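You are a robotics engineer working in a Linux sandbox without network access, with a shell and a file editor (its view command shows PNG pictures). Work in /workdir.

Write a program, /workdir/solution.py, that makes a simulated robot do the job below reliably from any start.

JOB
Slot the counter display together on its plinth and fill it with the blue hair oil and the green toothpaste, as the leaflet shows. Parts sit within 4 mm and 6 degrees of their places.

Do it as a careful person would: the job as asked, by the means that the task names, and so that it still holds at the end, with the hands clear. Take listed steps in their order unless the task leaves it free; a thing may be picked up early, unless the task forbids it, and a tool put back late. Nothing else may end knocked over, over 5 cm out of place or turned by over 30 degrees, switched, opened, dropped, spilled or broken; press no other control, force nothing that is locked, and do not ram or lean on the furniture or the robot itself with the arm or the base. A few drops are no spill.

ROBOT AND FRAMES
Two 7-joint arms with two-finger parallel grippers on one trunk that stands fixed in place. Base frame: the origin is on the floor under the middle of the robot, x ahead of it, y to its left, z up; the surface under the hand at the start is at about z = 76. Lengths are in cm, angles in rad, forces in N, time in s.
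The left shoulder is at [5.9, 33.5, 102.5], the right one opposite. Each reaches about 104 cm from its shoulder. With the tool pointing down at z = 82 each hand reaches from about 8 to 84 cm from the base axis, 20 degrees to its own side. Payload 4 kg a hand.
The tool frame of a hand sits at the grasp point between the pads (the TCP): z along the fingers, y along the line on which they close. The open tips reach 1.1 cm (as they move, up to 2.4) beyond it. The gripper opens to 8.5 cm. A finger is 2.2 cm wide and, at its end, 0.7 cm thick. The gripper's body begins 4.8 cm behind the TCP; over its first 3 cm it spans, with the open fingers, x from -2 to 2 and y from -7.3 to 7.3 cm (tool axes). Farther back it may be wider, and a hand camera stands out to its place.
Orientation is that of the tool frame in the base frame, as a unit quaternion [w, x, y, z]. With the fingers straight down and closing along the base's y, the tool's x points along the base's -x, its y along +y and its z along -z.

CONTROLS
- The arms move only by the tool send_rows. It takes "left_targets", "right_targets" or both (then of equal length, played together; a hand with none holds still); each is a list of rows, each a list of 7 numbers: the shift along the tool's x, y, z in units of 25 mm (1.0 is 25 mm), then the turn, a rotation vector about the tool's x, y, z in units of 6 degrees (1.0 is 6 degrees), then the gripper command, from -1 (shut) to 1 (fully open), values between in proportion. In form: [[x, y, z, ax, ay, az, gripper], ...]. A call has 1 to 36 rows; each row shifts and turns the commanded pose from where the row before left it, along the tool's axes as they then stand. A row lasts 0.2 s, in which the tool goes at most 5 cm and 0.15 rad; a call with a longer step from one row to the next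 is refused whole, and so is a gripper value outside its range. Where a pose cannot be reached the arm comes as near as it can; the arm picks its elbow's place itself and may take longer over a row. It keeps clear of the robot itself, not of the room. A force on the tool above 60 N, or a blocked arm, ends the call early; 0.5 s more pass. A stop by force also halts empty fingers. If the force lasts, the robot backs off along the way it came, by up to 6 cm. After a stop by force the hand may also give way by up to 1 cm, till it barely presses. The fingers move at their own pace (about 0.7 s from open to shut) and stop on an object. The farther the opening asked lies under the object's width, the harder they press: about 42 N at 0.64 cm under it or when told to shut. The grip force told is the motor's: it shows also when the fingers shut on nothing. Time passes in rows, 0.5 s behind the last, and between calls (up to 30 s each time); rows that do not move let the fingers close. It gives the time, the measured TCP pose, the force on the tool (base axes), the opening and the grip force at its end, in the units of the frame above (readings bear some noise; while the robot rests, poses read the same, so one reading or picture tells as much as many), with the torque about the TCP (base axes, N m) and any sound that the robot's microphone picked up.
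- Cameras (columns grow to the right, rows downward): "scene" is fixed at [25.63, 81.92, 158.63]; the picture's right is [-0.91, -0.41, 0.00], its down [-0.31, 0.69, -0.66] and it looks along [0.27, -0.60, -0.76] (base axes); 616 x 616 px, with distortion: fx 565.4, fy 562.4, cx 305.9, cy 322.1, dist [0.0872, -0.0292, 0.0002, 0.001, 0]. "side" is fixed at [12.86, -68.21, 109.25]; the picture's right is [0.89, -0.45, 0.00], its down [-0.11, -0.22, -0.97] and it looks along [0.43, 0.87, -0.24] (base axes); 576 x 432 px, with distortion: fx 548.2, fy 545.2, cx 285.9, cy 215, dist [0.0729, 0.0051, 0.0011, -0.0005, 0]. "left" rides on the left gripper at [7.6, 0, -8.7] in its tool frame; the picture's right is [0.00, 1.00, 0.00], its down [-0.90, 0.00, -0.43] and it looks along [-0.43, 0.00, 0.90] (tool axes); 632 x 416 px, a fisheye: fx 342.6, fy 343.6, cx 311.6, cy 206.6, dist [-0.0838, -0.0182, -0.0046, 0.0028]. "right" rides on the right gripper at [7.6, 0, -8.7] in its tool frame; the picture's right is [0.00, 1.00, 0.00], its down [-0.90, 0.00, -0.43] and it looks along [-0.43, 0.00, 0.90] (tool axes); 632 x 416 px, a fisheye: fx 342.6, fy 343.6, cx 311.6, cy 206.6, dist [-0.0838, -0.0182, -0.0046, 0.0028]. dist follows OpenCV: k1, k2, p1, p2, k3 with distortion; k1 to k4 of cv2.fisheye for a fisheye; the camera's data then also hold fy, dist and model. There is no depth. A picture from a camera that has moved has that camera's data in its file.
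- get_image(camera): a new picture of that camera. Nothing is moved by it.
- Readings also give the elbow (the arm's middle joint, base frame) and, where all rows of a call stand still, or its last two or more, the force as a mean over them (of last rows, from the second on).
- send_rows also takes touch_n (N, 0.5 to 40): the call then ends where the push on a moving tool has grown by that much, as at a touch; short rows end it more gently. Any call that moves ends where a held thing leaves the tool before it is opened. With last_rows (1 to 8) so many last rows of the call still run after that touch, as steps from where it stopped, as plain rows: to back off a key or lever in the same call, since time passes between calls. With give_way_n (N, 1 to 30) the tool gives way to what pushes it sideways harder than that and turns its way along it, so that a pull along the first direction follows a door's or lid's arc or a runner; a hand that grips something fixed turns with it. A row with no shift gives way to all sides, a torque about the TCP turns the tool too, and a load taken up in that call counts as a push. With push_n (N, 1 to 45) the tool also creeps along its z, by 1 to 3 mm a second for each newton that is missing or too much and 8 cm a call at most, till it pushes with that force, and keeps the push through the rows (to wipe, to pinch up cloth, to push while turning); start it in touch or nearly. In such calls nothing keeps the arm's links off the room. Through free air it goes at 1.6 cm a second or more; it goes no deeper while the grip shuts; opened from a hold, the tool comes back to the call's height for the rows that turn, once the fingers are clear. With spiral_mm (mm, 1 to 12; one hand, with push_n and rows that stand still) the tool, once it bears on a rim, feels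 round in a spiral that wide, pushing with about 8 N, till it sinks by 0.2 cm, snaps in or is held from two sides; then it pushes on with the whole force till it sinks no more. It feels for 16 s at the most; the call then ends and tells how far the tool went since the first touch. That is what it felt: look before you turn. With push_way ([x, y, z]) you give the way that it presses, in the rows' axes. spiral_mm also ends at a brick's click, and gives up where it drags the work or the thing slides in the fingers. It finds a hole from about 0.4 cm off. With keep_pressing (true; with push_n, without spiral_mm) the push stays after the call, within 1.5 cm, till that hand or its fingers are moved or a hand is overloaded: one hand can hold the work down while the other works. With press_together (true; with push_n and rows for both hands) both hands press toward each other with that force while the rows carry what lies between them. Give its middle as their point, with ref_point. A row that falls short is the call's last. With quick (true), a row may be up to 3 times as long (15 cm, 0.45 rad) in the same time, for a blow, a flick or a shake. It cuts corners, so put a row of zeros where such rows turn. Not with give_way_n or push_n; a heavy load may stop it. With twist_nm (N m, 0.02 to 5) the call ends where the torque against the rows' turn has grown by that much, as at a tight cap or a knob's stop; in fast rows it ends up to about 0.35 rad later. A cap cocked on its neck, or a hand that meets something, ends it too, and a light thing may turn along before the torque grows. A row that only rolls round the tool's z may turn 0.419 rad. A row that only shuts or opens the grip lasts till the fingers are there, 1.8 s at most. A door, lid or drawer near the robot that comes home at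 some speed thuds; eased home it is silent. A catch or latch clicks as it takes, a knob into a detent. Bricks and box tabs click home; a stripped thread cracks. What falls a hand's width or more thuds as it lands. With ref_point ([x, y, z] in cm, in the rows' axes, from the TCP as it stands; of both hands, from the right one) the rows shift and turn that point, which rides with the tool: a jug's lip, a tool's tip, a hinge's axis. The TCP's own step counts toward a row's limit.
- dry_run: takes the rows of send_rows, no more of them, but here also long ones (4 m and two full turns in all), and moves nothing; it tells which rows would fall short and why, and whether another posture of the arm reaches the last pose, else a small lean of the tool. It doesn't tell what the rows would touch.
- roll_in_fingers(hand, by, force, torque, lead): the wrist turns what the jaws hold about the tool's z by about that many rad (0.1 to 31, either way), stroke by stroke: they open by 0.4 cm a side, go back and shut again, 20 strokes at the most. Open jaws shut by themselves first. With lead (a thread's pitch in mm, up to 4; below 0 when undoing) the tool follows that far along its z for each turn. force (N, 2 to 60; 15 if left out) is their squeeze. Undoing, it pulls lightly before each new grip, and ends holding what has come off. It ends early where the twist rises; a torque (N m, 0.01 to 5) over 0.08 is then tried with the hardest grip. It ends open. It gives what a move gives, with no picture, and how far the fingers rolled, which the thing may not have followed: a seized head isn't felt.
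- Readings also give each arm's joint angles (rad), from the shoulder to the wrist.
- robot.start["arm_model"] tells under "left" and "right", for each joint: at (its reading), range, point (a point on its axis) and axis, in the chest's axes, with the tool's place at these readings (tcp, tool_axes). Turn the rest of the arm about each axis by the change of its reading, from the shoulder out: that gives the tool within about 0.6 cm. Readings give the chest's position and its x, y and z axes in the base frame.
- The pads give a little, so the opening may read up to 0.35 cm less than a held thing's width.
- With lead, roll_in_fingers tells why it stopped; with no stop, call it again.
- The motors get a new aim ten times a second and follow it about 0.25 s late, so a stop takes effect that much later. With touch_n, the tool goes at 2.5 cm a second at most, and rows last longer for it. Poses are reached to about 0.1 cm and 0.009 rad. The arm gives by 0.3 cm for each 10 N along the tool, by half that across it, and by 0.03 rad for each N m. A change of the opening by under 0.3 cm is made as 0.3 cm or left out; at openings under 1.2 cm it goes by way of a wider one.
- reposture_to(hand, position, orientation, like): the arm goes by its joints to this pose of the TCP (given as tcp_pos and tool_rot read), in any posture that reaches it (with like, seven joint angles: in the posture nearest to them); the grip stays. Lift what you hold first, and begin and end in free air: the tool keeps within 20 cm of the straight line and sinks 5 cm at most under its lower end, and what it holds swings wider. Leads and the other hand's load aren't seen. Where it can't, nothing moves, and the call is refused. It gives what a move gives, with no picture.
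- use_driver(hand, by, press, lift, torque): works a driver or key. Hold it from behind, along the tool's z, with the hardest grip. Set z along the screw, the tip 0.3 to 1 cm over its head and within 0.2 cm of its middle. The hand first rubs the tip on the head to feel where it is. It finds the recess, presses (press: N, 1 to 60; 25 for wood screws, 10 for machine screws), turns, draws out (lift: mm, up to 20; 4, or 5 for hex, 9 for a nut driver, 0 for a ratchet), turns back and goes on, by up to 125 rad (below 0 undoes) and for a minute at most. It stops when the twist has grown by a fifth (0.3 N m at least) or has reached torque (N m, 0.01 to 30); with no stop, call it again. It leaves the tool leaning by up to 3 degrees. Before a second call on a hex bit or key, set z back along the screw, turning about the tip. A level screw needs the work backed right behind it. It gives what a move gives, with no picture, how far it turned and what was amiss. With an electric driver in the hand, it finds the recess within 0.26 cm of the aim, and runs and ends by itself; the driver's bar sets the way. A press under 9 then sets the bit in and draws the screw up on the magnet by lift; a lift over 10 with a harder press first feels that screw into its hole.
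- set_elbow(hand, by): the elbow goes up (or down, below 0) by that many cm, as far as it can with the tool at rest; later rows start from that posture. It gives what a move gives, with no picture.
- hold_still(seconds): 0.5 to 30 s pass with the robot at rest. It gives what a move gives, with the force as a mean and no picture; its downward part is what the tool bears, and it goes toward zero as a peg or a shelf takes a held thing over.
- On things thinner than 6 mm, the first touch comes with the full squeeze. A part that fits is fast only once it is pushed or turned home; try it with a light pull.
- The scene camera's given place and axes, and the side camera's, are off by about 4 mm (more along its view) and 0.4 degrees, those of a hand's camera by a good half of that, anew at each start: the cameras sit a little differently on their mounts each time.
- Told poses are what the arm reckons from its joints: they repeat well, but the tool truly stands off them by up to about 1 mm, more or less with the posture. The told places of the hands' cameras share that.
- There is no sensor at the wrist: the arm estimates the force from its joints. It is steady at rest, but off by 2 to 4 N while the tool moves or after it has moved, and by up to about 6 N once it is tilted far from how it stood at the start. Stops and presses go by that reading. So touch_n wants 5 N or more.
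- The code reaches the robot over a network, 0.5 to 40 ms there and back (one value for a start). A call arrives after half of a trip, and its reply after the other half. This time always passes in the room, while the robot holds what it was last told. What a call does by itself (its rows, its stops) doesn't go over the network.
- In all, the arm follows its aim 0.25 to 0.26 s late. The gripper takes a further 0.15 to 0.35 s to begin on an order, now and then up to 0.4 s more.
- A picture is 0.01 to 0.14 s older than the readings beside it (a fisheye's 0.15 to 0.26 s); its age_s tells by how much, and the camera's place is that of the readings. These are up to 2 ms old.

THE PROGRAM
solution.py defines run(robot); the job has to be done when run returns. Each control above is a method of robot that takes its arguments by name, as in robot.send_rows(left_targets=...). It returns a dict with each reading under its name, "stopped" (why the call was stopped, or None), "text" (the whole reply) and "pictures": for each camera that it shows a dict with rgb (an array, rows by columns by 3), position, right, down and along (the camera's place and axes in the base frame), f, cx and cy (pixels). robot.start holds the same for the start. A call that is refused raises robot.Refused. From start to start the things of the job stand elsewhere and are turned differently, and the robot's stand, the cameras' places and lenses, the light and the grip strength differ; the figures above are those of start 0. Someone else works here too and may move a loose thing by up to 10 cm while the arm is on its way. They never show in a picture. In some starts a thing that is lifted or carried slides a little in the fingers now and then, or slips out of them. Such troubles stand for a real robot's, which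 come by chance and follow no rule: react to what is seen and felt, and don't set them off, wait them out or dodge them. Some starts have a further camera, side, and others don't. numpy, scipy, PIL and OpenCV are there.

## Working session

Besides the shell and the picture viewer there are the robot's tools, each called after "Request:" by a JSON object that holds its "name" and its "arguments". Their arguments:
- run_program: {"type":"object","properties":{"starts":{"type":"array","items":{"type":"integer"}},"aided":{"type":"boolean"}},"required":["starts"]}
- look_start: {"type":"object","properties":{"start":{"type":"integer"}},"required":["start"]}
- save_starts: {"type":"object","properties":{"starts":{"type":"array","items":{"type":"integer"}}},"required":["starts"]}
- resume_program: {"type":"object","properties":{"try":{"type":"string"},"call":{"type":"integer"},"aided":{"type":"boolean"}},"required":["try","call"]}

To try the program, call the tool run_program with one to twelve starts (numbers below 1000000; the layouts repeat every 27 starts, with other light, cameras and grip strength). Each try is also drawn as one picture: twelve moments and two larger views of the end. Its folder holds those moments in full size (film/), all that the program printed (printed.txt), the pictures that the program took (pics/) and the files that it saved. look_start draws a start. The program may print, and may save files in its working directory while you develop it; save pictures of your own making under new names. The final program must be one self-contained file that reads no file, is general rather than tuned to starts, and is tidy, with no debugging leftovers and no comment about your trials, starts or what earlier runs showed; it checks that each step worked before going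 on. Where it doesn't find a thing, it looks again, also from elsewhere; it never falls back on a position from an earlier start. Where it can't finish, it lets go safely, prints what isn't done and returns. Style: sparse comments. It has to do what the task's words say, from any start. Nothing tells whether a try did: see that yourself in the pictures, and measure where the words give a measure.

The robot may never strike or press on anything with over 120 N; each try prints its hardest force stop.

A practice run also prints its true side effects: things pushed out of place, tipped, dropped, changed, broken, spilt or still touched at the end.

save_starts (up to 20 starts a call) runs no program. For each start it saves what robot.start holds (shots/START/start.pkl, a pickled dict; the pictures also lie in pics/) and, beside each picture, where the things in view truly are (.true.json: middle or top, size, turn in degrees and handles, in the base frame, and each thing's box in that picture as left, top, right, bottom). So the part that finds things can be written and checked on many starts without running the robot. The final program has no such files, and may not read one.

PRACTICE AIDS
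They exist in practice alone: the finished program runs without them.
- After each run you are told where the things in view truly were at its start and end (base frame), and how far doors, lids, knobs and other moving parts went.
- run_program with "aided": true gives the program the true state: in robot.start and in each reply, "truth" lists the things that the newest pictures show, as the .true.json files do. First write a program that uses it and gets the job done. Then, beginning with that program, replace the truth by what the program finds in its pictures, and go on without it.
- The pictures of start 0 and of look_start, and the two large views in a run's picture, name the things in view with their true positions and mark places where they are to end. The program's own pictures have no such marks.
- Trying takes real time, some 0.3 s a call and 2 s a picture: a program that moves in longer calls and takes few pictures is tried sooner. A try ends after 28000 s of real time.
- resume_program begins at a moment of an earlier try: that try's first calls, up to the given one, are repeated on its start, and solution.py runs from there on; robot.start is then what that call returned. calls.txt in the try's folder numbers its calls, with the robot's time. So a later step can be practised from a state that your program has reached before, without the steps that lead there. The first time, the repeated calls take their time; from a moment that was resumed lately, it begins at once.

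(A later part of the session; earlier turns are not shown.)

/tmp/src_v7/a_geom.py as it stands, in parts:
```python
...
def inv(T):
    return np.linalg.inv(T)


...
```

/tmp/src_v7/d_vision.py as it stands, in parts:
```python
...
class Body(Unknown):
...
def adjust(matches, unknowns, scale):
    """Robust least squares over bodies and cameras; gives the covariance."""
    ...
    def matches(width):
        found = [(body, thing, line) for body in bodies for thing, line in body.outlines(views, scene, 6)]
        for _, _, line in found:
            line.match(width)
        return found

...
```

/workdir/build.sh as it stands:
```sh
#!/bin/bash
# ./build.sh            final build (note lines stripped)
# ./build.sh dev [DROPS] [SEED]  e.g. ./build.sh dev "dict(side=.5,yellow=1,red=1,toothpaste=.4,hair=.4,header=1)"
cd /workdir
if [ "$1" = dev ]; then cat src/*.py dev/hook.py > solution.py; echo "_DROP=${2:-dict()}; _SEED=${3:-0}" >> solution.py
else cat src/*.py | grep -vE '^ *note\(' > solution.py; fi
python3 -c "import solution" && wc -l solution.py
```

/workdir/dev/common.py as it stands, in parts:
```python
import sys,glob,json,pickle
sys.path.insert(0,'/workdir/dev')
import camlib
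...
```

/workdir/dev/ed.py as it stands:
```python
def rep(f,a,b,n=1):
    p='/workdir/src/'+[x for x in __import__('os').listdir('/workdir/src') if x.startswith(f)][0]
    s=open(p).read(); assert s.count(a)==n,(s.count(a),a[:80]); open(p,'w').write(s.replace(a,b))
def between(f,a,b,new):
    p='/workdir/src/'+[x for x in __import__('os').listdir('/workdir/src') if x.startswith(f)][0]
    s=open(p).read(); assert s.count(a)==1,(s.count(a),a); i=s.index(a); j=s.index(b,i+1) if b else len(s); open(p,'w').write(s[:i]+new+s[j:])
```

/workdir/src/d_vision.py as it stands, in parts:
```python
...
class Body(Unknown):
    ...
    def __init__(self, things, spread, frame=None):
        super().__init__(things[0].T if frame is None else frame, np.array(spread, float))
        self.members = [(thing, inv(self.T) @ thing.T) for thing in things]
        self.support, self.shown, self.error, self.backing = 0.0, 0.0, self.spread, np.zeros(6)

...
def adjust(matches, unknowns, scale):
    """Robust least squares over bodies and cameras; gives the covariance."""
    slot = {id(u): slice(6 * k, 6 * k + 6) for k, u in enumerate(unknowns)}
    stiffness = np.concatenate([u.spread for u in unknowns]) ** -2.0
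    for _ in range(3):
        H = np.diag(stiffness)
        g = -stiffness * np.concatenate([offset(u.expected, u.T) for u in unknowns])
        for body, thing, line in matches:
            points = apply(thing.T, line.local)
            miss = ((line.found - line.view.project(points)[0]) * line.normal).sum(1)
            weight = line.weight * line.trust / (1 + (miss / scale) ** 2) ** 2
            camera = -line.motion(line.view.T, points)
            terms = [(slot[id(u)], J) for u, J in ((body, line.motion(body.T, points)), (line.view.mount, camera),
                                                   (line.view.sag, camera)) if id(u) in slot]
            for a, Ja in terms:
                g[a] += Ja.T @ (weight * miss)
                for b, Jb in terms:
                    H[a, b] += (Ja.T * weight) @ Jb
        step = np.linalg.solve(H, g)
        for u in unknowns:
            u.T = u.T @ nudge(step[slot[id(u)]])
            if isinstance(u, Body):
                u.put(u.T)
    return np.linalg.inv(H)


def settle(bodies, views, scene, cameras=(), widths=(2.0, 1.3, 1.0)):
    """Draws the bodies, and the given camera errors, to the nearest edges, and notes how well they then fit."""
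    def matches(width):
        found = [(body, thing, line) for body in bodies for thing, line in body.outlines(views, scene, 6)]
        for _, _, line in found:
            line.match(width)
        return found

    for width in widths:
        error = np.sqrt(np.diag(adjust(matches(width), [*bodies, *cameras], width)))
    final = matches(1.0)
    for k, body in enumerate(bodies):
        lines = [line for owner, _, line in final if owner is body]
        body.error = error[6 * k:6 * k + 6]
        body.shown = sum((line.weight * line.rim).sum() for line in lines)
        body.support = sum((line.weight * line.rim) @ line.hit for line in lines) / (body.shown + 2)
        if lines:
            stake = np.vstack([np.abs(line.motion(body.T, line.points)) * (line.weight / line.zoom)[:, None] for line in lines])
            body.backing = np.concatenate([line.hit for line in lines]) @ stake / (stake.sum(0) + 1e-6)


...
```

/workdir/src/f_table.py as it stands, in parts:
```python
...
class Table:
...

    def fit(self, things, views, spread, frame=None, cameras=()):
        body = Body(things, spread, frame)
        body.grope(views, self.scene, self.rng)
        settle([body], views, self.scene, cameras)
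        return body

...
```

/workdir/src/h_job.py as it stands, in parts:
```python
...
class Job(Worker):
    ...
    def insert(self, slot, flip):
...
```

```bash
cd /workdir && cat > /tmp/e.py <<'E'
import sys; sys.path.insert(0,'/workdir/dev')
from ed import *
rep('d','self.support, self.shown, self.error, self.backing = 0.0, 0.0, self.spread, np.zeros(6)','self.support, self.shown, self.backing = 0.0, 0.0, np.zeros(6)')
rep('d','''over bodies and cameras; gives the covariance."""''','''over bodies and cameras."""''')
rep('d','''    return np.linalg.inv(H)
''','')
rep('d','''        error = np.sqrt(np.diag(adjust(matches(width), [*bodies, *cameras], width)))''','''        adjust(matches(width), [*bodies, *cameras], width)''')
rep('d','''    for k, body in enumerate(bodies):''','''    for body in bodies:''')
rep('d','''        body.error = error[6 * k:6 * k + 6]
''','')
E
python3 /tmp/e.py; grep -n "widths" src/*.py; sed -n 40,141p src/a_geom.py; cat src/b_shapes.py
```

```text
src/d_vision.py:247:def settle(bodies, views, scene, cameras=(), widths=(2.0, 1.3, 1.0)):
src/d_vision.py:255:    for width in widths:
    return T


def inv(T):
    return np.linalg.inv(T)


def apply(T, points):
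    return np.asarray(points, float) @ T[:3, :3].T + T[:3, 3]


def shifted(T, by):
    return pose(T[:3, 3] + by, T[:3, :3])


def nudge(six):
    return pose(six[:3], rot(six[3:]))


def offset(A, B):
    D = inv(A) @ B
    return np.r_[D[:3, 3], rotvec(D)]


def apart(A, B):
    d = offset(A, B)
    return np.linalg.norm(d[:3]), np.linalg.norm(d[3:])


def unit(v):
    return v / (np.linalg.norm(v, axis=-1, keepdims=True) + 1e-12)


def wrap(angle):
    return (angle + np.pi) % (2 * np.pi) - np.pi


def heading(v):
    return np.arctan2(v[1], v[0])


class Boxes:
    """Oriented boxes, for lines of sight and for clearances."""

    def __init__(self, items):
        items = list(items)
        self.R = np.array([T[:3, :3] for T, _ in items], np.float32).reshape(-1, 3, 3)
        self.centre = np.array([T[:3, 3] for T, _ in items], np.float32).reshape(-1, 3)
        self.half = np.array([h for _, h in items], np.float32).reshape(-1, 3)

    def hit(self, eye, points, grow=0.0):
        """The share of the way from the eye to each point at which the first box is met, or 1."""
        if not len(self.half) or not len(points):
            return np.ones(len(points), np.float32)
        origin = ((eye - self.centre)[:, None] @ self.R).astype(np.float32)
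        step = 1 / ((points - eye).astype(np.float32) @ self.R + 1e-9)
        middle, spread = -origin * step, (self.half[:, None] + grow) * np.abs(step)
        lo, hi = middle - spread, middle + spread
        enter = np.maximum(np.maximum(lo[..., 0], lo[..., 1]), lo[..., 2])
        leave = np.minimum(np.minimum(hi[..., 0], hi[..., 1]), hi[..., 2])
        return np.where((enter < leave) & (enter < 1) & (enter > 0), enter, 1).min(0)

    def hide(self, eye, points, grow=0.0):
        return self.hit(eye, points, grow) < 1

    def gap(self, points, limit=6.0):
        lo, hi = points.min(0), points.max(0)
        span = (np.abs(self.R) @ self.half[..., None])[..., 0] + limit
        near = ((self.centre + span > lo) & (self.centre - span < hi)).all(1)
        if not near.any():
            return limit
        q = np.abs((points.astype(np.float32) - self.centre[near, None]) @ self.R[near]) - self.half[near, None]
        inside = np.minimum(np.maximum(np.maximum(q[..., 0], q[..., 1]), q[..., 2]), 0)
        out = np.maximum(q, 0)
        return min(limit, float((np.sqrt(np.einsum("bpk,bpk->bp", out, out)) + inside).min()))


def box(x0, x1, y0, y1, z0, z1):
    lo, hi = np.array([x0, y0, z0], float), np.array([x1, y1, z1], float)
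    return pose((lo + hi) / 2), np.abs(hi - lo) / 2


def beam(a, b, half_x, half_y):
    a, b = np.asarray(a, float), np.asarray(b, float)
    z = unit(b - a)
    y = unit(np.cross(z, X if abs(z[0]) < 0.9 else Y))
    return pose((a + b) / 2, np.c_[np.cross(y, z), y, z]), np.array([half_x, half_y, np.linalg.norm(b - a) / 2])


def moved(T, boxes):
    return [(T @ B, half) for B, half in boxes]


def lattice(boxes, step, inset=0.0, shell=False):
    out = []
    for T, half in boxes:
        half = np.maximum(half - inset, 0)
        axes = [np.linspace(-h, h, int(np.ceil(2 * h / step)) + 1) for h in half]
        grid = np.stack(np.meshgrid(*axes), -1).reshape(-1, 3)
        out.append(apply(T, grid[(np.abs(grid) > half - 1e-6).any(1)] if shell else grid))
    return np.vstack(out)


# ---------------------------------------------------------------- the parts; each has its origin in the middle of its foot

SPAN = 10.8                       # grooves, shelf slots and header notches, from the middle
PITCH = 3.8
PLINTH_TOP, GROOVE_FLOOR = 2.2, 0.6
RED_TAB, YELLOW_TAB, FORK = (-3.4, 4.6), (1.7, 6.6), (5.1, 14.0)    # y and z of the seats on a side panel
TAB, NOTCH = 1.35, 1.5


def prism(loops, axis, lo, hi):
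    """Edges of an extruded outline (anticlockwise) with holes (clockwise): ends, face normals, sharpness."""
    w, u, v = np.roll(np.eye(3), -axis, 0)
    edges = []
    for loop in loops:
        corners = np.array([a * u + b * v for a, b in loop])
        ends = np.roll(corners, -1, 0)
        normals = unit(np.cross(ends - corners, w))
        for a, b, n, before in zip(corners, ends, normals, np.roll(normals, 1, 0)):
            edges += [(a + lo * w, b + lo * w, n, -w, True), (a + hi * w, b + hi * w, n, w, True),
                      (a + lo * w, a + hi * w, n, before, n @ before < 0.6)]
    return edges


def oblong(x, y, length, width, radius=0.0):
    loop = []
    for k, (sx, sy) in enumerate(((1, 1), (-1, 1), (-1, -1), (1, -1))):
        for a in (k + np.linspace(0, 1, 3 if radius else 1)) * np.pi / 2:
            loop.append((x + sx * (length / 2 - radius) + radius * np.cos(a),
                         y + sy * (width / 2 - radius) + radius * np.sin(a)))
    return loop


def loft(sections, sides=24):
    """Edges of a smooth body through sections of (height, half length, half width, squareness)."""
    a = (np.arange(sides) + 0.5) * 2 * np.pi / sides
    c, s = np.cos(a), np.sin(a)
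    rings = [np.c_[rx * np.sign(c) * np.abs(c) ** (2 / e), ry * np.sign(s) * np.abs(s) ** (2 / e), np.full(sides, z)]
             for z, rx, ry, e in sections]
    normals = [unit(np.cross(np.roll(low, -1, 0) - low, high - low)) for low, high in zip(rings, rings[1:])]
    edges = [(low[i], high[i], n[i], n[i - 1], False) for low, high, n in zip(rings, rings[1:], normals) for i in range(sides)]
    for ring, below, above in zip(rings, [[-Z] * sides] + normals, normals + [[Z] * sides]):
        edges += [(ring[i - 1], ring[i], below[i - 1], above[i - 1], below[i - 1] @ above[i - 1] < 0.2) for i in range(sides)]
    return edges


class Shape:
    """Prints are edges at which the colour ends within a face; it lies to their right."""

    def __init__(self, colour, edges, boxes, patches=None, prints=(), step=0.3):
        rows = []
        for k, (a, b, n1, n2, sharp) in enumerate([*edges, *prints]):
            count = max(1, int(round(np.linalg.norm(b - a) / step)))
            rows += [np.r_[a + (b - a) * (i + 0.5) / count, (b - a) / count, n1, n2, sharp, k >= len(edges)] for i in range(count)]
        rows = np.array(rows)
        self.points, self.along, self.n1, self.n2 = (rows[:, i:i + 3] for i in (0, 3, 6, 9))
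        self.sharp, self.printed = rows[:, 12:].T > 0
        self.outward = np.where(self.printed[:, None], np.cross(self.n1, self.along), self.n1 + self.n2)
        self.colour, self.boxes, self.solid = colour, boxes, Boxes(boxes)
        self.paint = np.random.default_rng(0).permutation(lattice(patches or boxes, 0.7, inset=0.3))
        self.hull = lattice(boxes, 1.0, shell=True)
        self.lo, self.hi = self.hull.min(0), self.hull.max(0)
        self.middle, self.axis = (self.lo + self.hi) / 2, np.eye(3)[np.argmax(self.hi - self.lo)]


class Bulk:
    """Something that only hides and obstructs."""
    colour = None

    def __init__(self, *boxes):
        self.boxes = list(boxes)


class Patch:
    def __init__(self, colour, *boxes, frame=np.eye(4)):
        self.colour, self.paint = colour, np.random.default_rng(0).permutation(lattice(moved(frame, boxes), 0.6))


def plinth_shape():
    edges = prism([oblong(0, 0, 25, 15)], 2, 0, PLINTH_TOP)
    for x in (-SPAN, SPAN):
        edges += prism([oblong(x, 0, 0.9, 12.4)[::-1]], 2, GROOVE_FLOOR, PLINTH_TOP)[1::3]
    return Shape("wood", edges, [box(-12.5, 12.5, -7.5, 7.5, 0, PLINTH_TOP)],
                 [box(-10, 10, -7.3, 7.3, PLINTH_TOP, PLINTH_TOP)], step=0.4)


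def panel_shape():
    def tab(y, z):
        return [(y + 0.9, z), (y + 0.9, z + 0.95), (y + 0.65, z + TAB), (y - 0.65, z + TAB), (y - 0.9, z + 0.95), (y - 0.9, z)]

    low, high = RED_TAB[1], YELLOW_TAB[1]
    outline = [(-6, 0), (6, 0), (6, 16.5), (5.55, 16.5), (5.4, 16.2), (5.4, FORK[1]), (4.8, FORK[1]), (4.8, 16.2), (4.65, 16.5),
               (4.2, 16.5), (4.2, high), *tab(*YELLOW_TAB), (-0.8, high), (-0.8, low), *tab(*RED_TAB), (-6, low)]
    blocks = [(-6, 6, 0, low), (-0.8, 6, low, high), (4.2, 6, high, FORK[1]), (4.2, 4.6, FORK[1], 16.5), (5.6, 6, FORK[1], 16.5)]
    blocks += [(y - 0.75, y + 0.75, z, z + 1.2) for y, z in (RED_TAB, YELLOW_TAB)]
    return Shape("navy", prism([outline], 0, -0.3, 0.3), [box(-0.3, 0.3, *b) for b in blocks])


def shelf_shape(colour, length, width, radius):
    holes = [(-SPAN, 0.95, 2.12, 0)] + [(i * PITCH, length, width, radius) for i in range(-2, 3)] + [(SPAN, 0.95, 2.12, 0)]
    loops = [oblong(0, 0, 24, 4.4)] + [oblong(x, 0, *size)[::-1] for x, *size in holes]
    cuts = [-12] + [x + s * l / 2 for x, l, _, _ in holes for s in (-1, 1)] + [12]
    boxes = [box(-12, 12, s * width / 2, s * 2.2, 0, 0.5) for s in (-1, 1)]
    boxes += [box(a, b, -width / 2 - 0.1, width / 2 + 0.1, 0, 0.5) for a, b in zip(cuts[::2], cuts[1::2])]
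    return Shape(colour, prism(loops, 2, 0, 0.5), boxes)


def header_shape():
    def notch(x):
        return [(x - 0.6, 0), (x - 0.4, 0.6), (x - 0.4, NOTCH), (x + 0.4, NOTCH), (x + 0.4, 0.6), (x + 0.6, 0)]

    outline = [(-12.5, 0), *notch(-SPAN), *notch(SPAN), (12.5, 0), (12.5, 7.5), (-12.5, 7.5)]
    blocks = [(-12.5, 12.5, NOTCH, 7.5), (-10.1, 10.1, 0, NOTCH), (-12.5, -11.5, 0, NOTCH), (11.5, 12.5, 0, NOTCH)]
    stripe = [(np.array([s * x, 0.2 * s, z]), np.array([-s * x, 0.2 * s, z]), s * Y, s * Y, True)
              for s in (-1, 1) for x, z in ((12, 6.65), (-12, 7.23))]
    return Shape("navy", prism([[(z, x) for x, z in outline[::-1]]], 1, -0.2, 0.2),
                 [box(a, b, -0.2, 0.2, c, d) for a, b, c, d in blocks], prints=stripe)


def bottle_shape():
    body = loft([(0, 1.12, 0.75, 3.3), (0.55, 1.33, 0.93, 3.3), (6.5, 1.33, 0.93, 3.3), (7.3, 1.06, 0.82, 2.8), (8.6, 0.5, 0.48, 2)])
    edges = [edge for edge in body if edge[0][2] < 8] + loft([(8.62, 0.78, 0.78, 2), (10.55, 0.78, 0.78, 2)])
    label = [(x, 0.93 * (1 - abs(x / 1.33) ** 3.3) ** 0.3, z) for z, s in ((0.9, 1.02), (5.75, -1.02)) for x in np.linspace(-s, s, 5)]
    prints = [(a, b, s * Y, s * Y, True) for s in (-1, 1) for corners in [np.multiply(label, [s, s, 1])]
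              for a, b in zip(corners, np.roll(corners, 1, 0))]
    boxes = [box(-1.27, 1.27, -0.4, 0.4, 0.6, 6.4), box(-0.9, 0.9, -0.82, 0.82, 0.5, 6.6), box(-0.35, 0.35, -0.35, 0.35, 0, 9),
             box(-0.53, 0.53, -0.53, 0.53, 8.62, 10.5)]
    patches = [box(-0.9, 0.9, -0.7, 0.7, 5.9, 8.1), box(-1.2, 1.2, -0.7, 0.7, 0, 1), *(box(s, 1.3 * s, -0.4, 0.4, 1, 6) for s in (-1, 1))]
    return Shape("blue", edges, boxes, patches, prints, step=0.2)


PLINTH, PANEL, HEADER = plinth_shape(), panel_shape(), header_shape()
YELLOW, RED = shelf_shape("yellow", 2.45, 2.22, 0), shelf_shape("red", 3.05, 2.25, 0.5)
CARTON = Shape("green", prism([oblong(0, 0, 2.1, 1.9)], 2, 0, 11), [box(-1.05, 1.05, -0.95, 0.95, 0, 11)], step=0.2)
BOTTLE = bottle_shape()
SHELVES, GOODS = (YELLOW, RED), (CARTON, BOTTLE)


# what else stands on the table, with a margin, and the colours by which it is found
PAGE = pose(rotation=rot(30 * DEG * Y))
CLUTTER = {
    "leaflet": (Bulk(*moved(PAGE, [box(-1, 12, -1, 43, -5, 32)])),
                [Patch("red", box(0, 0, 2, 12.5, 2.8, 4.4), frame=PAGE), Patch("yellow", box(0, 0, 2, 12.5, 5.2, 6.8), frame=PAGE),
                 Patch("wood", box(0, 0, 2, 12.5, 7.5, 8.2), box(0, 0, 31, 37, 21.5, 23.5), frame=PAGE)]),
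    "spray bottle": (Bulk(box(-4, 4, -4.5, 4.5, 0, 28), box(-2.8, 2.8, -6.6, 6.6, 0, 28)),
                     [Patch("teal", *(box(x, x, s * y, s * y, 1, 10) for x, y in ((-2.9, 1), (-2.4, 3), (-1.7, 4.3), (-1.1, 4.9)) for s in (1, -1)))]),
    "tape dispenser": (Bulk(box(-9.5, 9.5, -4.8, 4.8, 0, 11.5)), [Patch("red", *(box(-8, 8, y, y, 0.5, 4.5) for y in (-2.8, 2.8)))])}
```

```bash
cd /workdir && cat > /tmp/e.py <<'E'
import sys; sys.path.insert(0,'/workdir/dev')
from ed import *
rep('d',', cameras=(), widths=(2.0, 1.3, 1.0)):',', cameras=()):')
rep('d','for width in widths:','for width in (2.0, 1.3, 1.0):')
E
python3 /tmp/e.py; ./build.sh; cat dev/replay.py | sed -n 1,200p | grep -n "def state" -A32; ls runs/034_start135/pics | head -20; grep -h "loose" runs/0*/log.txt | grep -c . ; grep -h -B6 "loose" runs/0*/log.txt | grep -c "shelf"; for f in runs/0[123]*/log.txt; do grep -h "PLACED .* shelf" $f | grep -E "t1[0-9][0-9]" | sed "s|^|$f |"; done; grep -h "TROUBLE.*shelf slipped" runs/0*/log.txt | wc -l
```

```text
1992 solution.py
49:def state(run,n):
50-    """Table + views as saved at call n."""
51-    r,_,st=str(run).partition('_'); d=glob.glob(f'/workdir/runs/{int(r):03d}_start'+(st or '*'))[0]
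52-    s=pickle.load(open(f'{d}/state_{n}.pkl','rb')); calls=loadcalls(run); tb=Table()
53-    for t,T in zip(tb.scene,s['T']): t.T=T
54-    tb.clutter=[Thing('c',Bulk(*b),T) for b,T in s['clutter']]; tb.placed={tb.scene[i]:v for i,v in s['placed'].items()}
55-    mounts={n:Unknown(T,np.repeat([.25,.005],3)) for n,T in s['mounts'].items()}
56-    nows=[];num=[];k=0
57-    for name,_,c in calls:
58-        if c and 'left_tcp_pos' in c: now=c
59-        k+=name!='start' and c is not None
60-        nows.append(now); num.append(k)
61-    def view(i,cam=None):
62-        if cam is None: i=num.index(i); cam,=calls[i][2]['pictures']
63-        v=View(cam,calls[i][2]['pictures'][cam],mounts[cam],nows[i]); v.n=num[i]; v.now=nows[i]; v.truth=calls[i][2].get('truth'); return v
64-    s.update(tb=tb,view=view,calls=calls,views=[view(*v) for v in s['views']],thing=None if s['thing'] is None else tb.scene[s['thing']],
65-        pics=[(num[i],*c[2]['pictures']) for i,c in enumerate(calls) if c[0]=='get_image'])
66-    return s
67-def things_of(v): return [t for t in (v.truth['things'] if isinstance(v.truth,dict) else v.truth) or [] if t['name'] in NAMES]
000_left.json
000_left.png
000_right.json
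000_right.png
000_scene.json
000_scene.png
000_side.json
000_side.png
004_right.json
004_right.png
009_left.json
009_left.png
014_right.json
014_right.png
019_right.json
019_right.png
024_right.json
024_right.png
029_right.json
029_right.png
432
84
runs/012_start19/log.txt [312 t496 p58] PLACED red shelf 0 | T 56.2 26.8 81.4 y-82 t180 d[-.02 .07 .19] -0.2 myt0
41
```

```bash
cd /workdir; rm -rf /tmp/src_v8; cp -r src /tmp/src_v8; cp solution.py /workdir/dev/final_v8.py; python3 dev/lint.py; cat > dev/chk.py <<'E'
import sys,numpy as np
# lines: start, then x y yaw for plinth, panel, panel, red, yellow, header, (bottle, carton)*5
for line in sys.stdin:
    v=np.array(line.split(),float)
    if not len(v): continue
    s,v=int(v[0]),v[1:].reshape(-1,3)
    d=v[1,:2]-v[2,:2]; a=np.radians(v[0,2]); a+=np.clip((np.arctan2(d[1],d[0])-a+np.pi/2)%np.pi-np.pi/2,-.0087,.0087)
    q=(v[1:,:2]-v[0,:2])@np.array([[np.cos(a),-np.sin(a)],[np.sin(a),np.cos(a)]]); q*=np.sign(q[4,1])
    ys=[0,0,-3.4,1.7,5.1]+[-3.4,1.7]*5
    xs=[10.8*np.sign(q[0,0]),10.8*np.sign(q[1,0]),0,0,0]+list(np.round(q[5:,0]/3.8)*3.8)
    e=np.hypot(q[:,0]-xs,q[:,1]-ys); r=abs((v[1:,2]-v[0,2]+90)%180-90)
    print(s,'slots',len({(round(x,1),y) for x,y in zip(xs[5:],ys[5:])}),'worst mm %.1f (#%d) deg %.0f (#%d)'%(10*e.max(),e.argmax(),r.max(),r.argmax()))
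E
```

```text
undefined shape in top
undefined pinch in top
undefined side in top
undefined tilt in top
odd attrs ['Refused', 'as_matrix', 'as_quat', 'as_rotvec', 'create_group', 'default_rng', 'dry_run', 'from_matrix', 'from_quat', 'from_rotvec', 'gaussian_filter', 'gaussian_filter1d', 'get_image', 'hold_still', 'islice', 'map_coordinates', 'product', 'reposture_to', 'send_rows']
unused []
unused local search {'score'}
```

Request:
{"name": "run_program", "arguments": {"starts": [300,301,302,303,304,305], "aided": false}}

```text
start 300: the program ran to its end; ended at 1157 s after 855 calls; force stops 0; side effects: none; picture: runs/035_start300/film.png
truly, at the start (base frame, cm): display plinth middle [48.0, 20.2, 77.1], turned -83.0 degrees; blue side panel middle [48.9, 49.7, 84.8], turned -106.0 degrees; blue side panel middle [46.7, 42.0, 84.8], turned -106.0 degrees; red shelf middle [39.2, -12.4, 77.8], turned -90.0 degrees; yellow shelf middle [46.8, -12.5, 77.8], turned -90.0 degrees; header card middle [32.3, 42.5, 80.2], turned -73.0 degrees; blue hair oil bottle middle [56.9, -1.8, 81.8], turned -91.0 degrees; green toothpaste carton middle [62.9, -1.8, 82.1], turned -91.0 degrees; blue hair oil bottle middle [56.8, -6.6, 81.8], turned -91.0 degrees; green toothpaste carton middle [62.8, -6.6, 82.1], turned -91.0 degrees; blue hair oil bottle middle [56.8, -11.4, 81.8], turned -91.0 degrees; green toothpaste carton middle [62.8, -11.4, 82.1], turned -91.0 degrees; blue hair oil bottle middle [56.7, -16.2, 81.8], turned -91.0 degrees; green toothpaste carton middle [62.7, -16.2, 82.1], turned -91.0 degrees; blue hair oil bottle middle [56.7, -21.0, 81.8], turned -91.0 degrees; green toothpaste carton middle [62.7, -21.0, 82.1], turned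 -91.0 degrees
truly, at the end (base frame, cm): display plinth middle [48.0, 20.2, 77.1], turned -83.0 degrees; blue side panel middle [46.7, 30.9, 84.8], turned -83.0 degrees; blue side panel middle [49.4, 9.5, 84.8], turned -83.0 degrees; red shelf middle [44.7, 19.8, 81.4], turned -83.0 degrees; yellow shelf middle [49.7, 20.5, 83.4], turned -83.0 degrees; header card middle [53.1, 20.8, 92.8], turned -83.0 degrees; blue hair oil bottle middle [43.7, 27.3, 83.4], turned -83.0 degrees; green toothpaste carton middle [48.9, 28.0, 83.7], turned -83.0 degrees; blue hair oil bottle middle [44.3, 23.5, 83.4], turned -83.0 degrees; green toothpaste carton middle [49.3, 24.1, 83.7], turned -83.0 degrees; blue hair oil bottle middle [44.7, 19.8, 83.4], turned -83.0 degrees; green toothpaste carton middle [49.7, 20.4, 83.7], turned -83.0 degrees; blue hair oil bottle middle [45.2, 16.0, 83.4], turned -83.0 degrees; green toothpaste carton middle [50.2, 16.6, 83.7], turned -84.0 degrees; blue hair oil bottle middle [45.6, 12.2, 83.4], turned -83.0 degrees; green toothpaste carton middle [50.6, 13.0, 83.7], turned -84.0 degrees

start 301: the program ran to its end; ended at 999 s after 727 calls; force stops 0; side effects: none; picture: runs/035_start301/film.png
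truly, at the start (base frame, cm): display plinth middle [47.9, 27.2, 77.1], turned -169.0 degrees; blue side panel middle [52.9, 59.9, 84.8], turned -81.0 degrees; blue side panel middle [54.2, 52.0, 84.8], turned -81.0 degrees; red shelf middle [40.3, 0.1, 77.8], turned -85.0 degrees; yellow shelf middle [47.9, 0.7, 77.8], turned -85.0 degrees; header card middle [40.5, 55.8, 80.2], turned -87.0 degrees; blue hair oil bottle middle [57.5, 9.2, 81.8], turned -79.0 degrees; green toothpaste carton middle [63.4, 10.4, 82.1], turned -79.0 degrees; blue hair oil bottle middle [58.5, 4.5, 81.8], turned -79.0 degrees; green toothpaste carton middle [64.4, 5.7, 82.1], turned -79.0 degrees; blue hair oil bottle middle [59.4, -0.2, 81.8], turned -79.0 degrees; green toothpaste carton middle [65.3, 1.0, 82.1], turned -79.0 degrees; blue hair oil bottle middle [60.4, -4.9, 81.8], turned -79.0 degrees; green toothpaste carton middle [66.3, -3.7, 82.1], turned -79.0 degrees; blue hair oil bottle middle [61.3, -9.6, 81.8], turned -79.0 degrees; green toothpaste carton middle [67.2, -8.4, 82.1], turned -79.0 degrees
truly, at the end (base frame, cm): display plinth middle [47.9, 27.2, 77.1], turned -169.0 degrees; blue side panel middle [58.6, 29.2, 84.8], turned 11.0 degrees; blue side panel middle [37.3, 25.2, 84.8], turned 11.0 degrees; red shelf middle [48.6, 23.8, 81.4], turned 11.0 degrees; yellow shelf middle [47.6, 28.9, 83.4], turned 10.0 degrees; header card middle [47.0, 32.2, 92.8], turned -169.0 degrees; blue hair oil bottle middle [56.0, 25.2, 83.4], turned 11.0 degrees; green toothpaste carton middle [55.0, 30.3, 83.7], turned 10.0 degrees; blue hair oil bottle middle [52.3, 24.5, 83.4], turned 11.0 degrees; green toothpaste carton middle [51.4, 29.6, 83.7], turned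 11.0 degrees; blue hair oil bottle middle [48.6, 23.8, 83.4], turned 12.0 degrees; green toothpaste carton middle [47.6, 28.9, 83.7], turned -169.0 degrees; blue hair oil bottle middle [44.8, 23.2, 83.4], turned 12.0 degrees; green toothpaste carton middle [43.9, 28.2, 83.7], turned -169.0 degrees; blue hair oil bottle middle [41.2, 22.4, 83.4], turned 11.0 degrees; green toothpaste carton middle [40.2, 27.5, 83.7], turned -171.0 degrees

start 302: the program ran to its end; ended at 1124 s after 762 calls; force stops 0; side effects: none; picture: runs/035_start302/film.png
truly, at the start (base frame, cm): display plinth middle [58.0, 27.3, 77.1], turned -103.0 degrees; blue side panel middle [59.8, 59.2, 84.8], turned -118.0 degrees; blue side panel middle [56.0, 52.2, 84.8], turned -118.0 degrees; red shelf middle [50.7, -6.5, 77.8], turned -95.0 degrees; yellow shelf middle [58.3, -7.2, 77.8], turned -95.0 degrees; header card middle [43.3, 54.2, 80.2], turned -85.0 degrees; blue hair oil bottle middle [68.0, 4.0, 81.8], turned -94.0 degrees; green toothpaste carton middle [74.0, 3.6, 82.1], turned -94.0 degrees; blue hair oil bottle middle [67.7, -0.8, 81.8], turned -94.0 degrees; green toothpaste carton middle [73.7, -1.2, 82.1], turned -94.0 degrees; blue hair oil bottle middle [67.3, -5.6, 81.8], turned -94.0 degrees; green toothpaste carton middle [73.3, -6.0, 82.1], turned -94.0 degrees; blue hair oil bottle middle [67.0, -10.3, 81.8], turned -94.0 degrees; green toothpaste carton middle [73.0, -10.8, 82.1], turned -94.0 degrees; blue hair oil bottle middle [66.6, -15.1, 81.8], turned -94.0 degrees; green toothpaste carton middle [72.6, -15.6, 82.1], turned -94.0 degrees
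truly, at the end (base frame, cm): display plinth middle [58.0, 27.3, 77.1], turned -103.0 degrees; blue side panel middle [60.4, 37.8, 84.8], turned -103.0 degrees; blue side panel middle [55.5, 16.8, 84.8], turned -103.0 degrees; red shelf middle [54.7, 28.1, 81.4], turned -104.0 degrees; yellow shelf middle [59.6, 27.0, 83.4], turned -103.0 degrees; header card middle [62.9, 26.1, 92.8], turned -104.0 degrees; blue hair oil bottle middle [56.5, 35.5, 83.4], turned 77.0 degrees; green toothpaste carton middle [61.3, 34.3, 83.7], turned -103.0 degrees; blue hair oil bottle middle [55.6, 31.7, 83.4], turned 76.0 degrees; green toothpaste carton middle [60.5, 30.7, 83.7], turned -104.0 degrees; blue hair oil bottle middle [54.7, 28.1, 83.4], turned 76.0 degrees; green toothpaste carton middle [59.6, 27.0, 83.7], turned -104.0 degrees; blue hair oil bottle middle [53.9, 24.4, 83.4], turned -104.0 degrees; green toothpaste carton middle [58.7, 23.2, 83.7], turned -104.0 degrees; blue hair oil bottle middle [53.0, 20.8, 83.4], turned -104.0 degrees; green toothpaste carton middle [57.9, 19.6, 83.7], turned -103.0 degrees
truly, parts that move: spray bottle trigger turns from 0 (shut) to 20 (open) degrees: -0 at the start, -0 to -0 on the way, -0 at the end

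start 303: the program ran to its end; ended at 1022 s after 738 calls; force stops 0; side effects: none; picture: runs/035_start303/film.png
truly, at the start (base frame, cm): display plinth middle [41.1, 25.1, 77.1], turned -12.0 degrees; blue side panel middle [49.0, 52.8, 84.8], turned -97.0 degrees; blue side panel middle [48.0, 44.9, 84.8], turned -97.0 degrees; red shelf middle [38.1, -1.0, 77.8], turned -92.0 degrees; yellow shelf middle [45.7, -1.3, 77.8], turned -92.0 degrees; header card middle [32.9, 50.3, 80.2], turned -75.0 degrees; blue hair oil bottle middle [54.5, 4.6, 81.8], turned -87.0 degrees; green toothpaste carton middle [60.5, 5.0, 82.1], turned -87.0 degrees; blue hair oil bottle middle [54.8, -0.2, 81.8], turned -87.0 degrees; green toothpaste carton middle [60.8, 0.2, 82.1], turned -87.0 degrees; blue hair oil bottle middle [55.1, -5.0, 81.8], turned -87.0 degrees; green toothpaste carton middle [61.0, -4.6, 82.1], turned -87.0 degrees; blue hair oil bottle middle [55.3, -9.8, 81.8], turned -87.0 degrees; green toothpaste carton middle [61.3, -9.4, 82.1], turned -87.0 degrees; blue hair oil bottle middle [55.6, -14.5, 81.8], turned -87.0 degrees; green toothpaste carton middle [61.6, -14.2, 82.1], turned -87.0 degrees
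truly, at the end (base frame, cm): display plinth middle [41.0, 25.1, 77.1], turned -12.0 degrees; blue side panel middle [51.6, 22.9, 84.8], turned -12.0 degrees; blue side panel middle [30.4, 27.2, 84.8], turned -12.0 degrees; red shelf middle [40.3, 21.7, 81.4], turned -12.0 degrees; yellow shelf middle [41.4, 26.7, 83.4], turned -11.0 degrees; header card middle [42.1, 30.0, 92.8], turned 169.0 degrees; blue hair oil bottle middle [47.7, 20.2, 83.4], turned -11.0 degrees; green toothpaste carton middle [48.8, 25.1, 83.7], turned -12.0 degrees; blue hair oil bottle middle [44.0, 21.0, 83.4], turned -11.0 degrees; green toothpaste carton middle [45.1, 26.0, 83.7], turned -11.0 degrees; blue hair oil bottle middle [40.3, 21.7, 83.4], turned -11.0 degrees; green toothpaste carton middle [41.5, 26.6, 83.7], turned 169.0 degrees; blue hair oil bottle middle [36.7, 22.5, 83.4], turned -12.0 degrees; green toothpaste carton middle [37.7, 27.5, 83.7], turned 170.0 degrees; blue hair oil bottle middle [32.9, 23.4, 83.4], turned -12.0 degrees; green toothpaste carton middle [34.0, 28.2, 83.7], turned 169.0 degrees

start 304: the program ran to its end; ended at 1062 s after 720 calls; force stops 0; side effects: none; picture: runs/035_start304/film.png
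truly, at the start (base frame, cm): display plinth middle [49.5, 20.2, 77.1], turned 31.0 degrees; blue side panel middle [51.2, 52.6, 84.8], turned -73.0 degrees; blue side panel middle [53.5, 45.0, 84.8], turned -73.0 degrees; red shelf middle [41.8, -14.5, 77.8], turned -88.0 degrees; yellow shelf middle [49.4, -14.2, 77.8], turned -88.0 degrees; header card middle [37.3, 48.4, 80.2], turned -95.0 degrees; blue hair oil bottle middle [60.9, -0.3, 81.8], turned -88.0 degrees; green toothpaste carton middle [66.9, -0.1, 82.1], turned -88.0 degrees; blue hair oil bottle middle [61.0, -5.1, 81.8], turned -88.0 degrees; green toothpaste carton middle [67.0, -4.9, 82.1], turned -88.0 degrees; blue hair oil bottle middle [61.2, -9.9, 81.8], turned -88.0 degrees; green toothpaste carton middle [67.2, -9.7, 82.1], turned -88.0 degrees; blue hair oil bottle middle [61.4, -14.7, 81.8], turned -88.0 degrees; green toothpaste carton middle [67.4, -14.5, 82.1], turned -88.0 degrees; blue hair oil bottle middle [61.5, -19.5, 81.8], turned -88.0 degrees; green toothpaste carton middle [67.5, -19.3, 82.1], turned -88.0 degrees
truly, at the end (base frame, cm): display plinth middle [49.5, 20.2, 77.1], turned 31.0 degrees; blue side panel middle [58.8, 25.7, 84.8], turned -149.0 degrees; blue side panel middle [40.3, 14.6, 84.8], turned -149.0 degrees; red shelf middle [47.8, 23.0, 81.4], turned -149.0 degrees; yellow shelf middle [50.4, 18.7, 83.4], turned 31.0 degrees; header card middle [52.1, 15.8, 92.8], turned -149.0 degrees; blue hair oil bottle middle [54.2, 26.9, 83.4], turned -149.0 degrees; green toothpaste carton middle [56.8, 22.6, 83.7], turned -148.0 degrees; blue hair oil bottle middle [51.1, 25.0, 83.4], turned 32.0 degrees; green toothpaste carton middle [53.5, 20.7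, 83.7], turned -149.0 degrees; blue hair oil bottle middle [47.8, 22.9, 83.4], turned 31.0 degrees; green toothpaste carton middle [50.3, 18.7, 83.7], turned -148.0 degrees; blue hair oil bottle middle [44.5, 20.9, 83.4], turned 31.0 degrees; green toothpaste carton middle [47.1, 16.6, 83.7], turned 32.0 degrees; blue hair oil bottle middle [41.3, 19.1, 83.4], turned 31.0 degrees; green toothpaste carton middle [43.9, 14.7, 83.7], turned 31.0 degrees

start 305: the program ran to its end; ended at 1078 s after 753 calls; force stops 0; side effects: none; picture: runs/035_start305/film.png
truly, at the start (base frame, cm): display plinth middle [61.0, 16.6, 77.1], turned -95.0 degrees; blue side panel middle [63.6, 51.1, 84.8], turned -112.0 degrees; blue side panel middle [60.6, 43.6, 84.8], turned -112.0 degrees; red shelf middle [51.1, -12.0, 77.8], turned -94.0 degrees; yellow shelf middle [58.7, -12.5, 77.8], turned -94.0 degrees; header card middle [47.5, 44.8, 80.2], turned -86.0 degrees; blue hair oil bottle middle [68.5, -5.4, 81.8], turned -90.0 degrees; green toothpaste carton middle [74.5, -5.3, 82.1], turned -90.0 degrees; blue hair oil bottle middle [68.6, -10.2, 81.8], turned -90.0 degrees; green toothpaste carton middle [74.6, -10.1, 82.1], turned -90.0 degrees; blue hair oil bottle middle [68.6, -15.0, 81.8], turned -90.0 degrees; green toothpaste carton middle [74.6, -14.9, 82.1], turned -90.0 degrees; blue hair oil bottle middle [68.6, -19.8, 81.8], turned -90.0 degrees; green toothpaste carton middle [74.6, -19.7, 82.1], turned -90.0 degrees; blue hair oil bottle middle [68.6, -24.6, 81.8], turned -90.0 degrees; green toothpaste carton middle [74.6, -24.5, 82.1], turned -90.0 degrees
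truly, at the end (base frame, cm): display plinth middle [61.0, 16.6, 77.1], turned -95.0 degrees; blue side panel middle [62.0, 27.3, 84.8], turned -95.0 degrees; blue side panel middle [59.9, 5.8, 84.8], turned -95.0 degrees; red shelf middle [57.6, 17.0, 81.4], turned -96.0 degrees; yellow shelf middle [62.7, 16.5, 83.4], turned -95.0 degrees; header card middle [66.0, 16.1, 92.8], turned -96.0 degrees; blue hair oil bottle middle [58.4, 24.5, 83.4], turned -96.0 degrees; green toothpaste carton middle [63.4, 24.1, 83.7], turned -95.0 degrees; blue hair oil bottle middle [58.0, 20.7, 83.4], turned -95.0 degrees; green toothpaste carton middle [63.0, 20.2, 83.7], turned -94.0 degrees; blue hair oil bottle middle [57.6, 17.0, 83.4], turned -95.0 degrees; green toothpaste carton middle [62.7, 16.4, 83.7], turned -96.0 degrees; blue hair oil bottle middle [57.3, 13.2, 83.4], turned -95.0 degrees; green toothpaste carton middle [62.3, 12.6, 83.7], turned -95.0 degrees; blue hair oil bottle middle [56.8, 9.3, 83.4], turned -95.0 degrees; green toothpaste carton middle [62.1, 8.9, 83.7], turned -95.0 degrees
```

```bash
cd /workdir && python3 dev/chk.py <<'E' | tee -a dev/final_results.txt
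300 48.0 20.2 -83 46.7 30.9 -83 49.4 9.5 -83 44.7 19.8 -83 49.7 20.5 -83 53.1 20.8 -83 43.7 27.3 -83 48.9 28.0 -83 44.3 23.5 -83 49.3 24.1 -83 44.7 19.8 -83 49.7 20.4 -83 45.2 16.0 -83 50.2 16.6 -84 45.6 12.2 -83 50.6 13.0 -84
301 47.9 27.2 -169 58.6 29.2 11 37.3 25.2 11 48.6 23.8 11 47.6 28.9 10 47.0 32.2 -169 56.0 25.2 11 55.0 30.3 10 52.3 24.5 11 51.4 29.6 11 48.6 23.8 12 47.6 28.9 -169 44.8 23.2 12 43.9 28.2 -169 41.2 22.4 11 40.2 27.5 -171
302 58.0 27.3 -103 60.4 37.8 -103 55.5 16.8 -103 54.7 28.1 -104 59.6 27.0 -103 62.9 26.1 -104 56.5 35.5 77 61.3 34.3 -103 55.6 31.7 76 60.5 30.7 -104 54.7 28.1 76 59.6 27.0 -104 53.9 24.4 -104 58.7 23.2 -104 53.0 20.8 -104 57.9 19.6 -103
303 41.0 25.1 -12 51.6 22.9 -12 30.4 27.2 -12 40.3 21.7 -12 41.4 26.7 -11 42.1 30.0 169 47.7 20.2 -11 48.8 25.1 -12 44.0 21.0 -11 45.1 26.0 -11 40.3 21.7 -11 41.5 26.6 169 36.7 22.5 -12 37.7 27.5 170 32.9 23.4 -12 34.0 28.2 169
304 49.5 20.2 31 58.8 25.7 -149 40.3 14.6 -149 47.8 23.0 -149 50.4 18.7 31 52.1 15.8 -149 54.2 26.9 -149 56.8 22.6 -148 51.1 25.0 32 53.5 20.7 -149 47.8 22.9 31 50.3 18.7 -148 44.5 20.9 31 47.1 16.6 32 41.3 19.1 31 43.9 14.7 31
305 61.0 16.6 -95 62.0 27.3 -95 59.9 5.8 -95 57.6 17.0 -96 62.7 16.5 -95 66.0 16.1 -96 58.4 24.5 -96 63.4 24.1 -95 58.0 20.7 -95 63.0 20.2 -94 57.6 17.0 -95 62.7 16.4 -96 57.3 13.2 -95 62.3 12.6 -95 56.8 9.3 -95 62.1 8.9 -95
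E
head -5 runs/035_start300/calls.txt | cut -c1-200; for s in 300 301 302 303 304 305; do echo $s $(grep -c -i "left the tool" runs/035_start$s/calls.txt) $(grep -c -i "thud" runs/035_start$s/calls.txt) $(wc -c < runs/035_start$s/printed.txt); done
```

```text
300 slots 10 worst mm 1.7 (#6) deg 1 (#12)
301 slots 10 worst mm 1.5 (#13) deg 2 (#14)
302 slots 10 worst mm 1.3 (#13) deg 1 (#2)
303 slots 10 worst mm 2.3 (#10) deg 2 (#12)
304 slots 10 worst mm 2.6 (#11) deg 1 (#6)
305 slots 10 worst mm 1.4 (#14) deg 1 (#2)
1 0.1 s dry_run
2 2.2 s send_rows
3 3.3 s hold_still
4 3.3 s get_image
5 3.4 s dry_run
300 0 0 0
301 0 0 0
302 0 0 0
303 0 0 0
304 0 0 0
305 0 0 0
```

View /workdir/runs/035_start300/film.png

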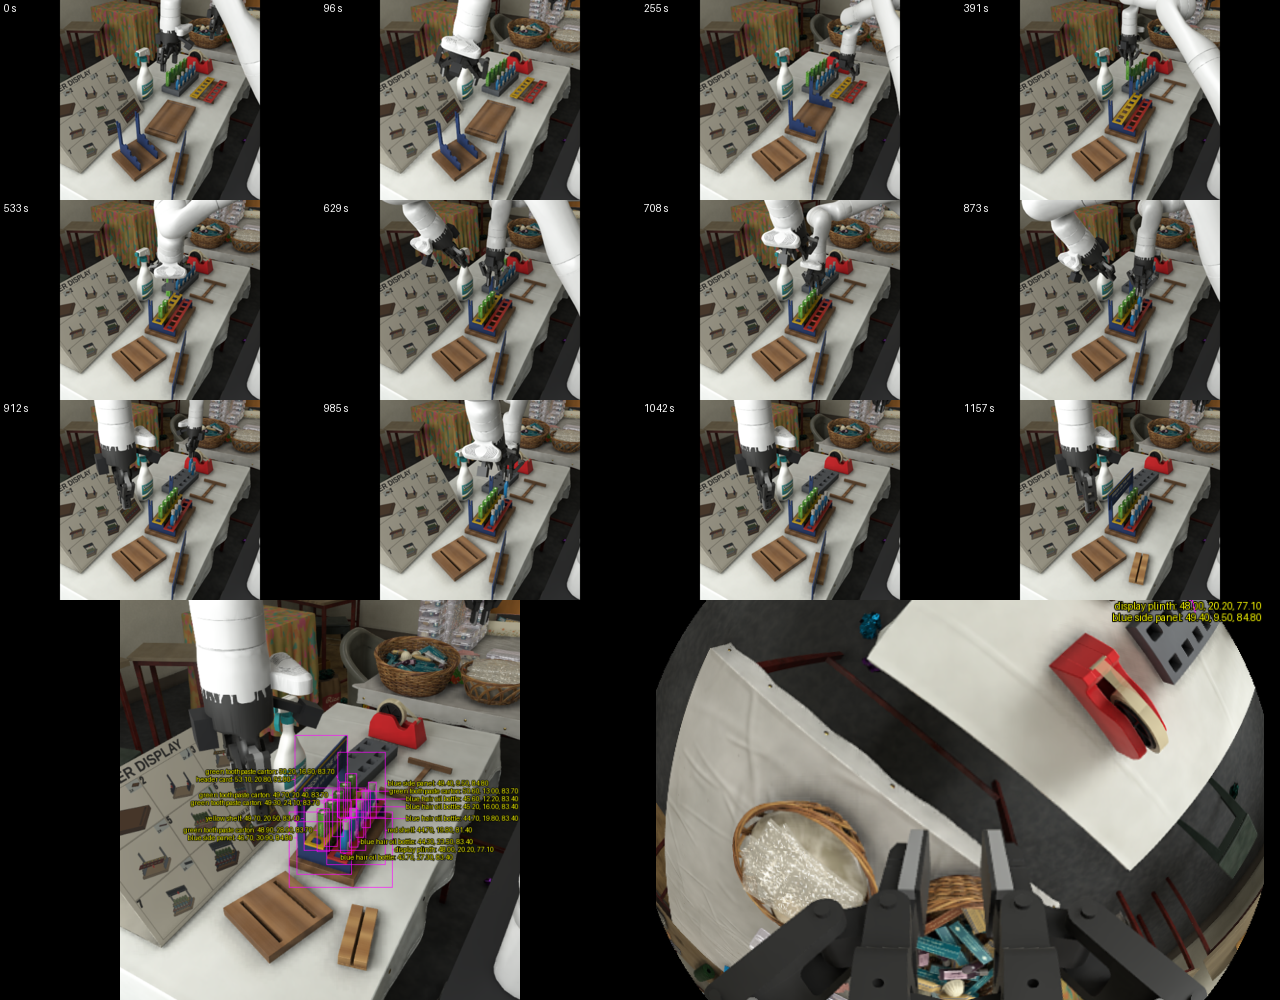

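```bash
cd /workdir && for s in 300 302; do awk '{c=substr($4,1,1); if($1%100==0) printf "[%s %ds]",$1,$2; printf "%s",c} END{print ""}' runs/035_start$s/calls.txt; done; ls runs/035_start300/pics | grep png | tr '\n' ' ' | sed 's/.png//g; s/_right/r/g; s/_left/l/g; s/_scene/S/g; s/_side/D/g'
```

```text
dshgdshgdshgdshgdshgdshgdsdshgdshgdshgdshgdsdddsshgsssshshgggddssdsshggshggsssssshggsshggdssdddsshg[100 178s]sssshshgggddssdsshggshggssssssshggsshggdssdddshgsssshshgggddsdshggshggsssssssssssssssshggsshggdsddds[200 320s]hgssssshshgggddsdshggggshggggssssssshggggsshggggdsdddshgsssshshgggddsdshggshggsssshggsshggdsdddsshgs[300 442s]ssshshgggddsdsshggggshggggssssssshggggsshggggdssdddshgsssshshgggddsdsshggggshggggssssssshggggsshgggg[400 560s]dssdddshgsssshshgggddsdshggggshggggsssshggggsshggggdsdddshgsssshshgggddsdsshggggshggggssssshggggshgg[500 696s]ggsssshggggsshggggdsdddshgssssshshgggddsdshggshggsssssshggsshggdsdddsshgsssshshgggddsdshggshggsssssh[600 830s]ggsshggdsdddshgsssshshgggddsdshggggshggggsssshggggsshggggdsdddshgsssshshgggddsdshggshggssssssshggssh[700 946s]ggdsdddshgsssshshgggddsdsshggggshggggsssshggggsshggggdsdddshgssssshssdsshggdshgdshgdshgdshgdddshgsss[800 1083s]shshgggddsdshggshggsssssssshggsshggdsdshggdshgdshgdshgds
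dshgdshgdshgdshgdshgdshgdsdsdshgdshgdshgdshgdsdddsshgsssshshgggddssdsshggshggssshggsshggdssdddsshgs[100 183s]ssshshgggddsdshggshggssssshggsshggdsdddshgsssshshgggddsdshggggshggggssssssssssshggggsshggggdsdddshgs[200 311s]sssshshgggddsdshggggshggggssssssshggggsshggggdsdddsshgsssshshgggddsssdsshggshggssssshggsshggdssdddss[300 459s]hgsssshshgggddsdshggshggssssshggsshggdsdddshgssssshshgggddsdsshggshggsssshggsshggdssdddshgsssshshggg[400 591s]ddsdsshggshggssssssshggsshggdssdddsshgssssshshgggddsdshggshggsssssshggsshggdsdddsshgsssshshgggddssds[500 751s]hggshggssshggsshggdsdddshgsssshshgggddssdshggshggssssshggsshggdsdddshgsssshshgggddssdshggshggsssshgg[600 893s]sshggdsdddsshgsssshshgggddsdsshggshggsssshggsshggdssdddshgsssshshgggddsdsshggshggssssssssshggsshggds[700 1040s]sdddshgsssshshgggddsdshggshggssssshggsshggdsdshggdshgdshgdshgds
000l 000r 000S 000D 004r 009l 014r 019r 024r 029r 036l 041l 046l 051l 064l 073l 074S 075D 086l 087r 091l 092r 101l 102r 106l 107r 119l 128l 129S 130D 141l 142r 145l 146r 156l 157r 162l 163r 173l 181l 182S 183D 190l 191r 195l 196r 215l 216r 220l 221r 230l 240l 241S 242D 249l 250r 251S 252D 255l 256r 257S 258D 267l 268r 269S 270D 274l 275r 276S 277D 285l 294l 295S 296D 303l 304r 307l 308r 315l 316r 320l 321r 331r 339r 340S 341D 349r 350l 351S 352D 355r 356l 357S 358D 367r 368l 369S 370D 374r 375l 376S 377D 386r 395r 396S 397D 405r 406l 407S 408D 411r 412l 413S 414D 423r 424l 425S 426D 430r 431l 432S 433D 442r 450r 451S 452D 459r 460l 461S 462D 465r 466l 467S 468D 474r 475l 476S 477D 481r 482l 483S 484D 492r 500r 501S 502D 510r 511l 512S 513D 516r 517l 518S 519D 526r 527l 528S 529D 532r 533l 534S 535D 541r 542l 543S 544D 548r 549l 550S 551D 559l 568l 569S 570D 577l 578r 581l 582r 590l 591r 595l 596r 606l 614l 615S 616D 623l 624r 627l 628r 635l 636r 640l 641r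 649r 658r 659S 660D 667r 668l 669S 670D 673r 674l 675S 676D 682r 683l 684S 685D 689r 690l 691S 692D 700r 708r 709S 710D 717r 718l 721r 722l 731r 732l 736r 737l 745r 754r 755S 756D 764r 765l 766S 767D 770r 771l 772S 773D 779r 780l 781S 782D 786r 787l 788S 789D 797l 810S 811D 815l 819l 823l 827l 833l 841l 842S 843D 850l 851r 854l 855r 865l 866r 870l 871r 877S 878D 882l 886l 890l 
```

```bash
cd /workdir && sed -n 764,780p runs/035_start300/calls.txt; python3 -c "
import cv2,numpy as np
d='runs/035_start300/pics/'
cv2.imwrite('/tmp/o.png',np.hstack([cv2.imread(d+f) for f in ('797_left.png','833_left.png')]))"
```

```text
764 1025.3 s send_rows
765 1026.6 s send_rows
766 1027.7 s hold_still
767 1030.4 s send_rows
768 1032.1 s send_rows
769 1032.1 s dry_run
770 1039.8 s send_rows
771 1040.5 s send_rows
772 1041.6 s hold_still
773 1041.6 s get_image
774 1041.7 s get_image
775 1041.7 s dry_run
776 1045.0 s send_rows
777 1046.1 s hold_still
778 1046.1 s get_image
779 1046.2 s dry_run
780 1052.3 s send_rows
```

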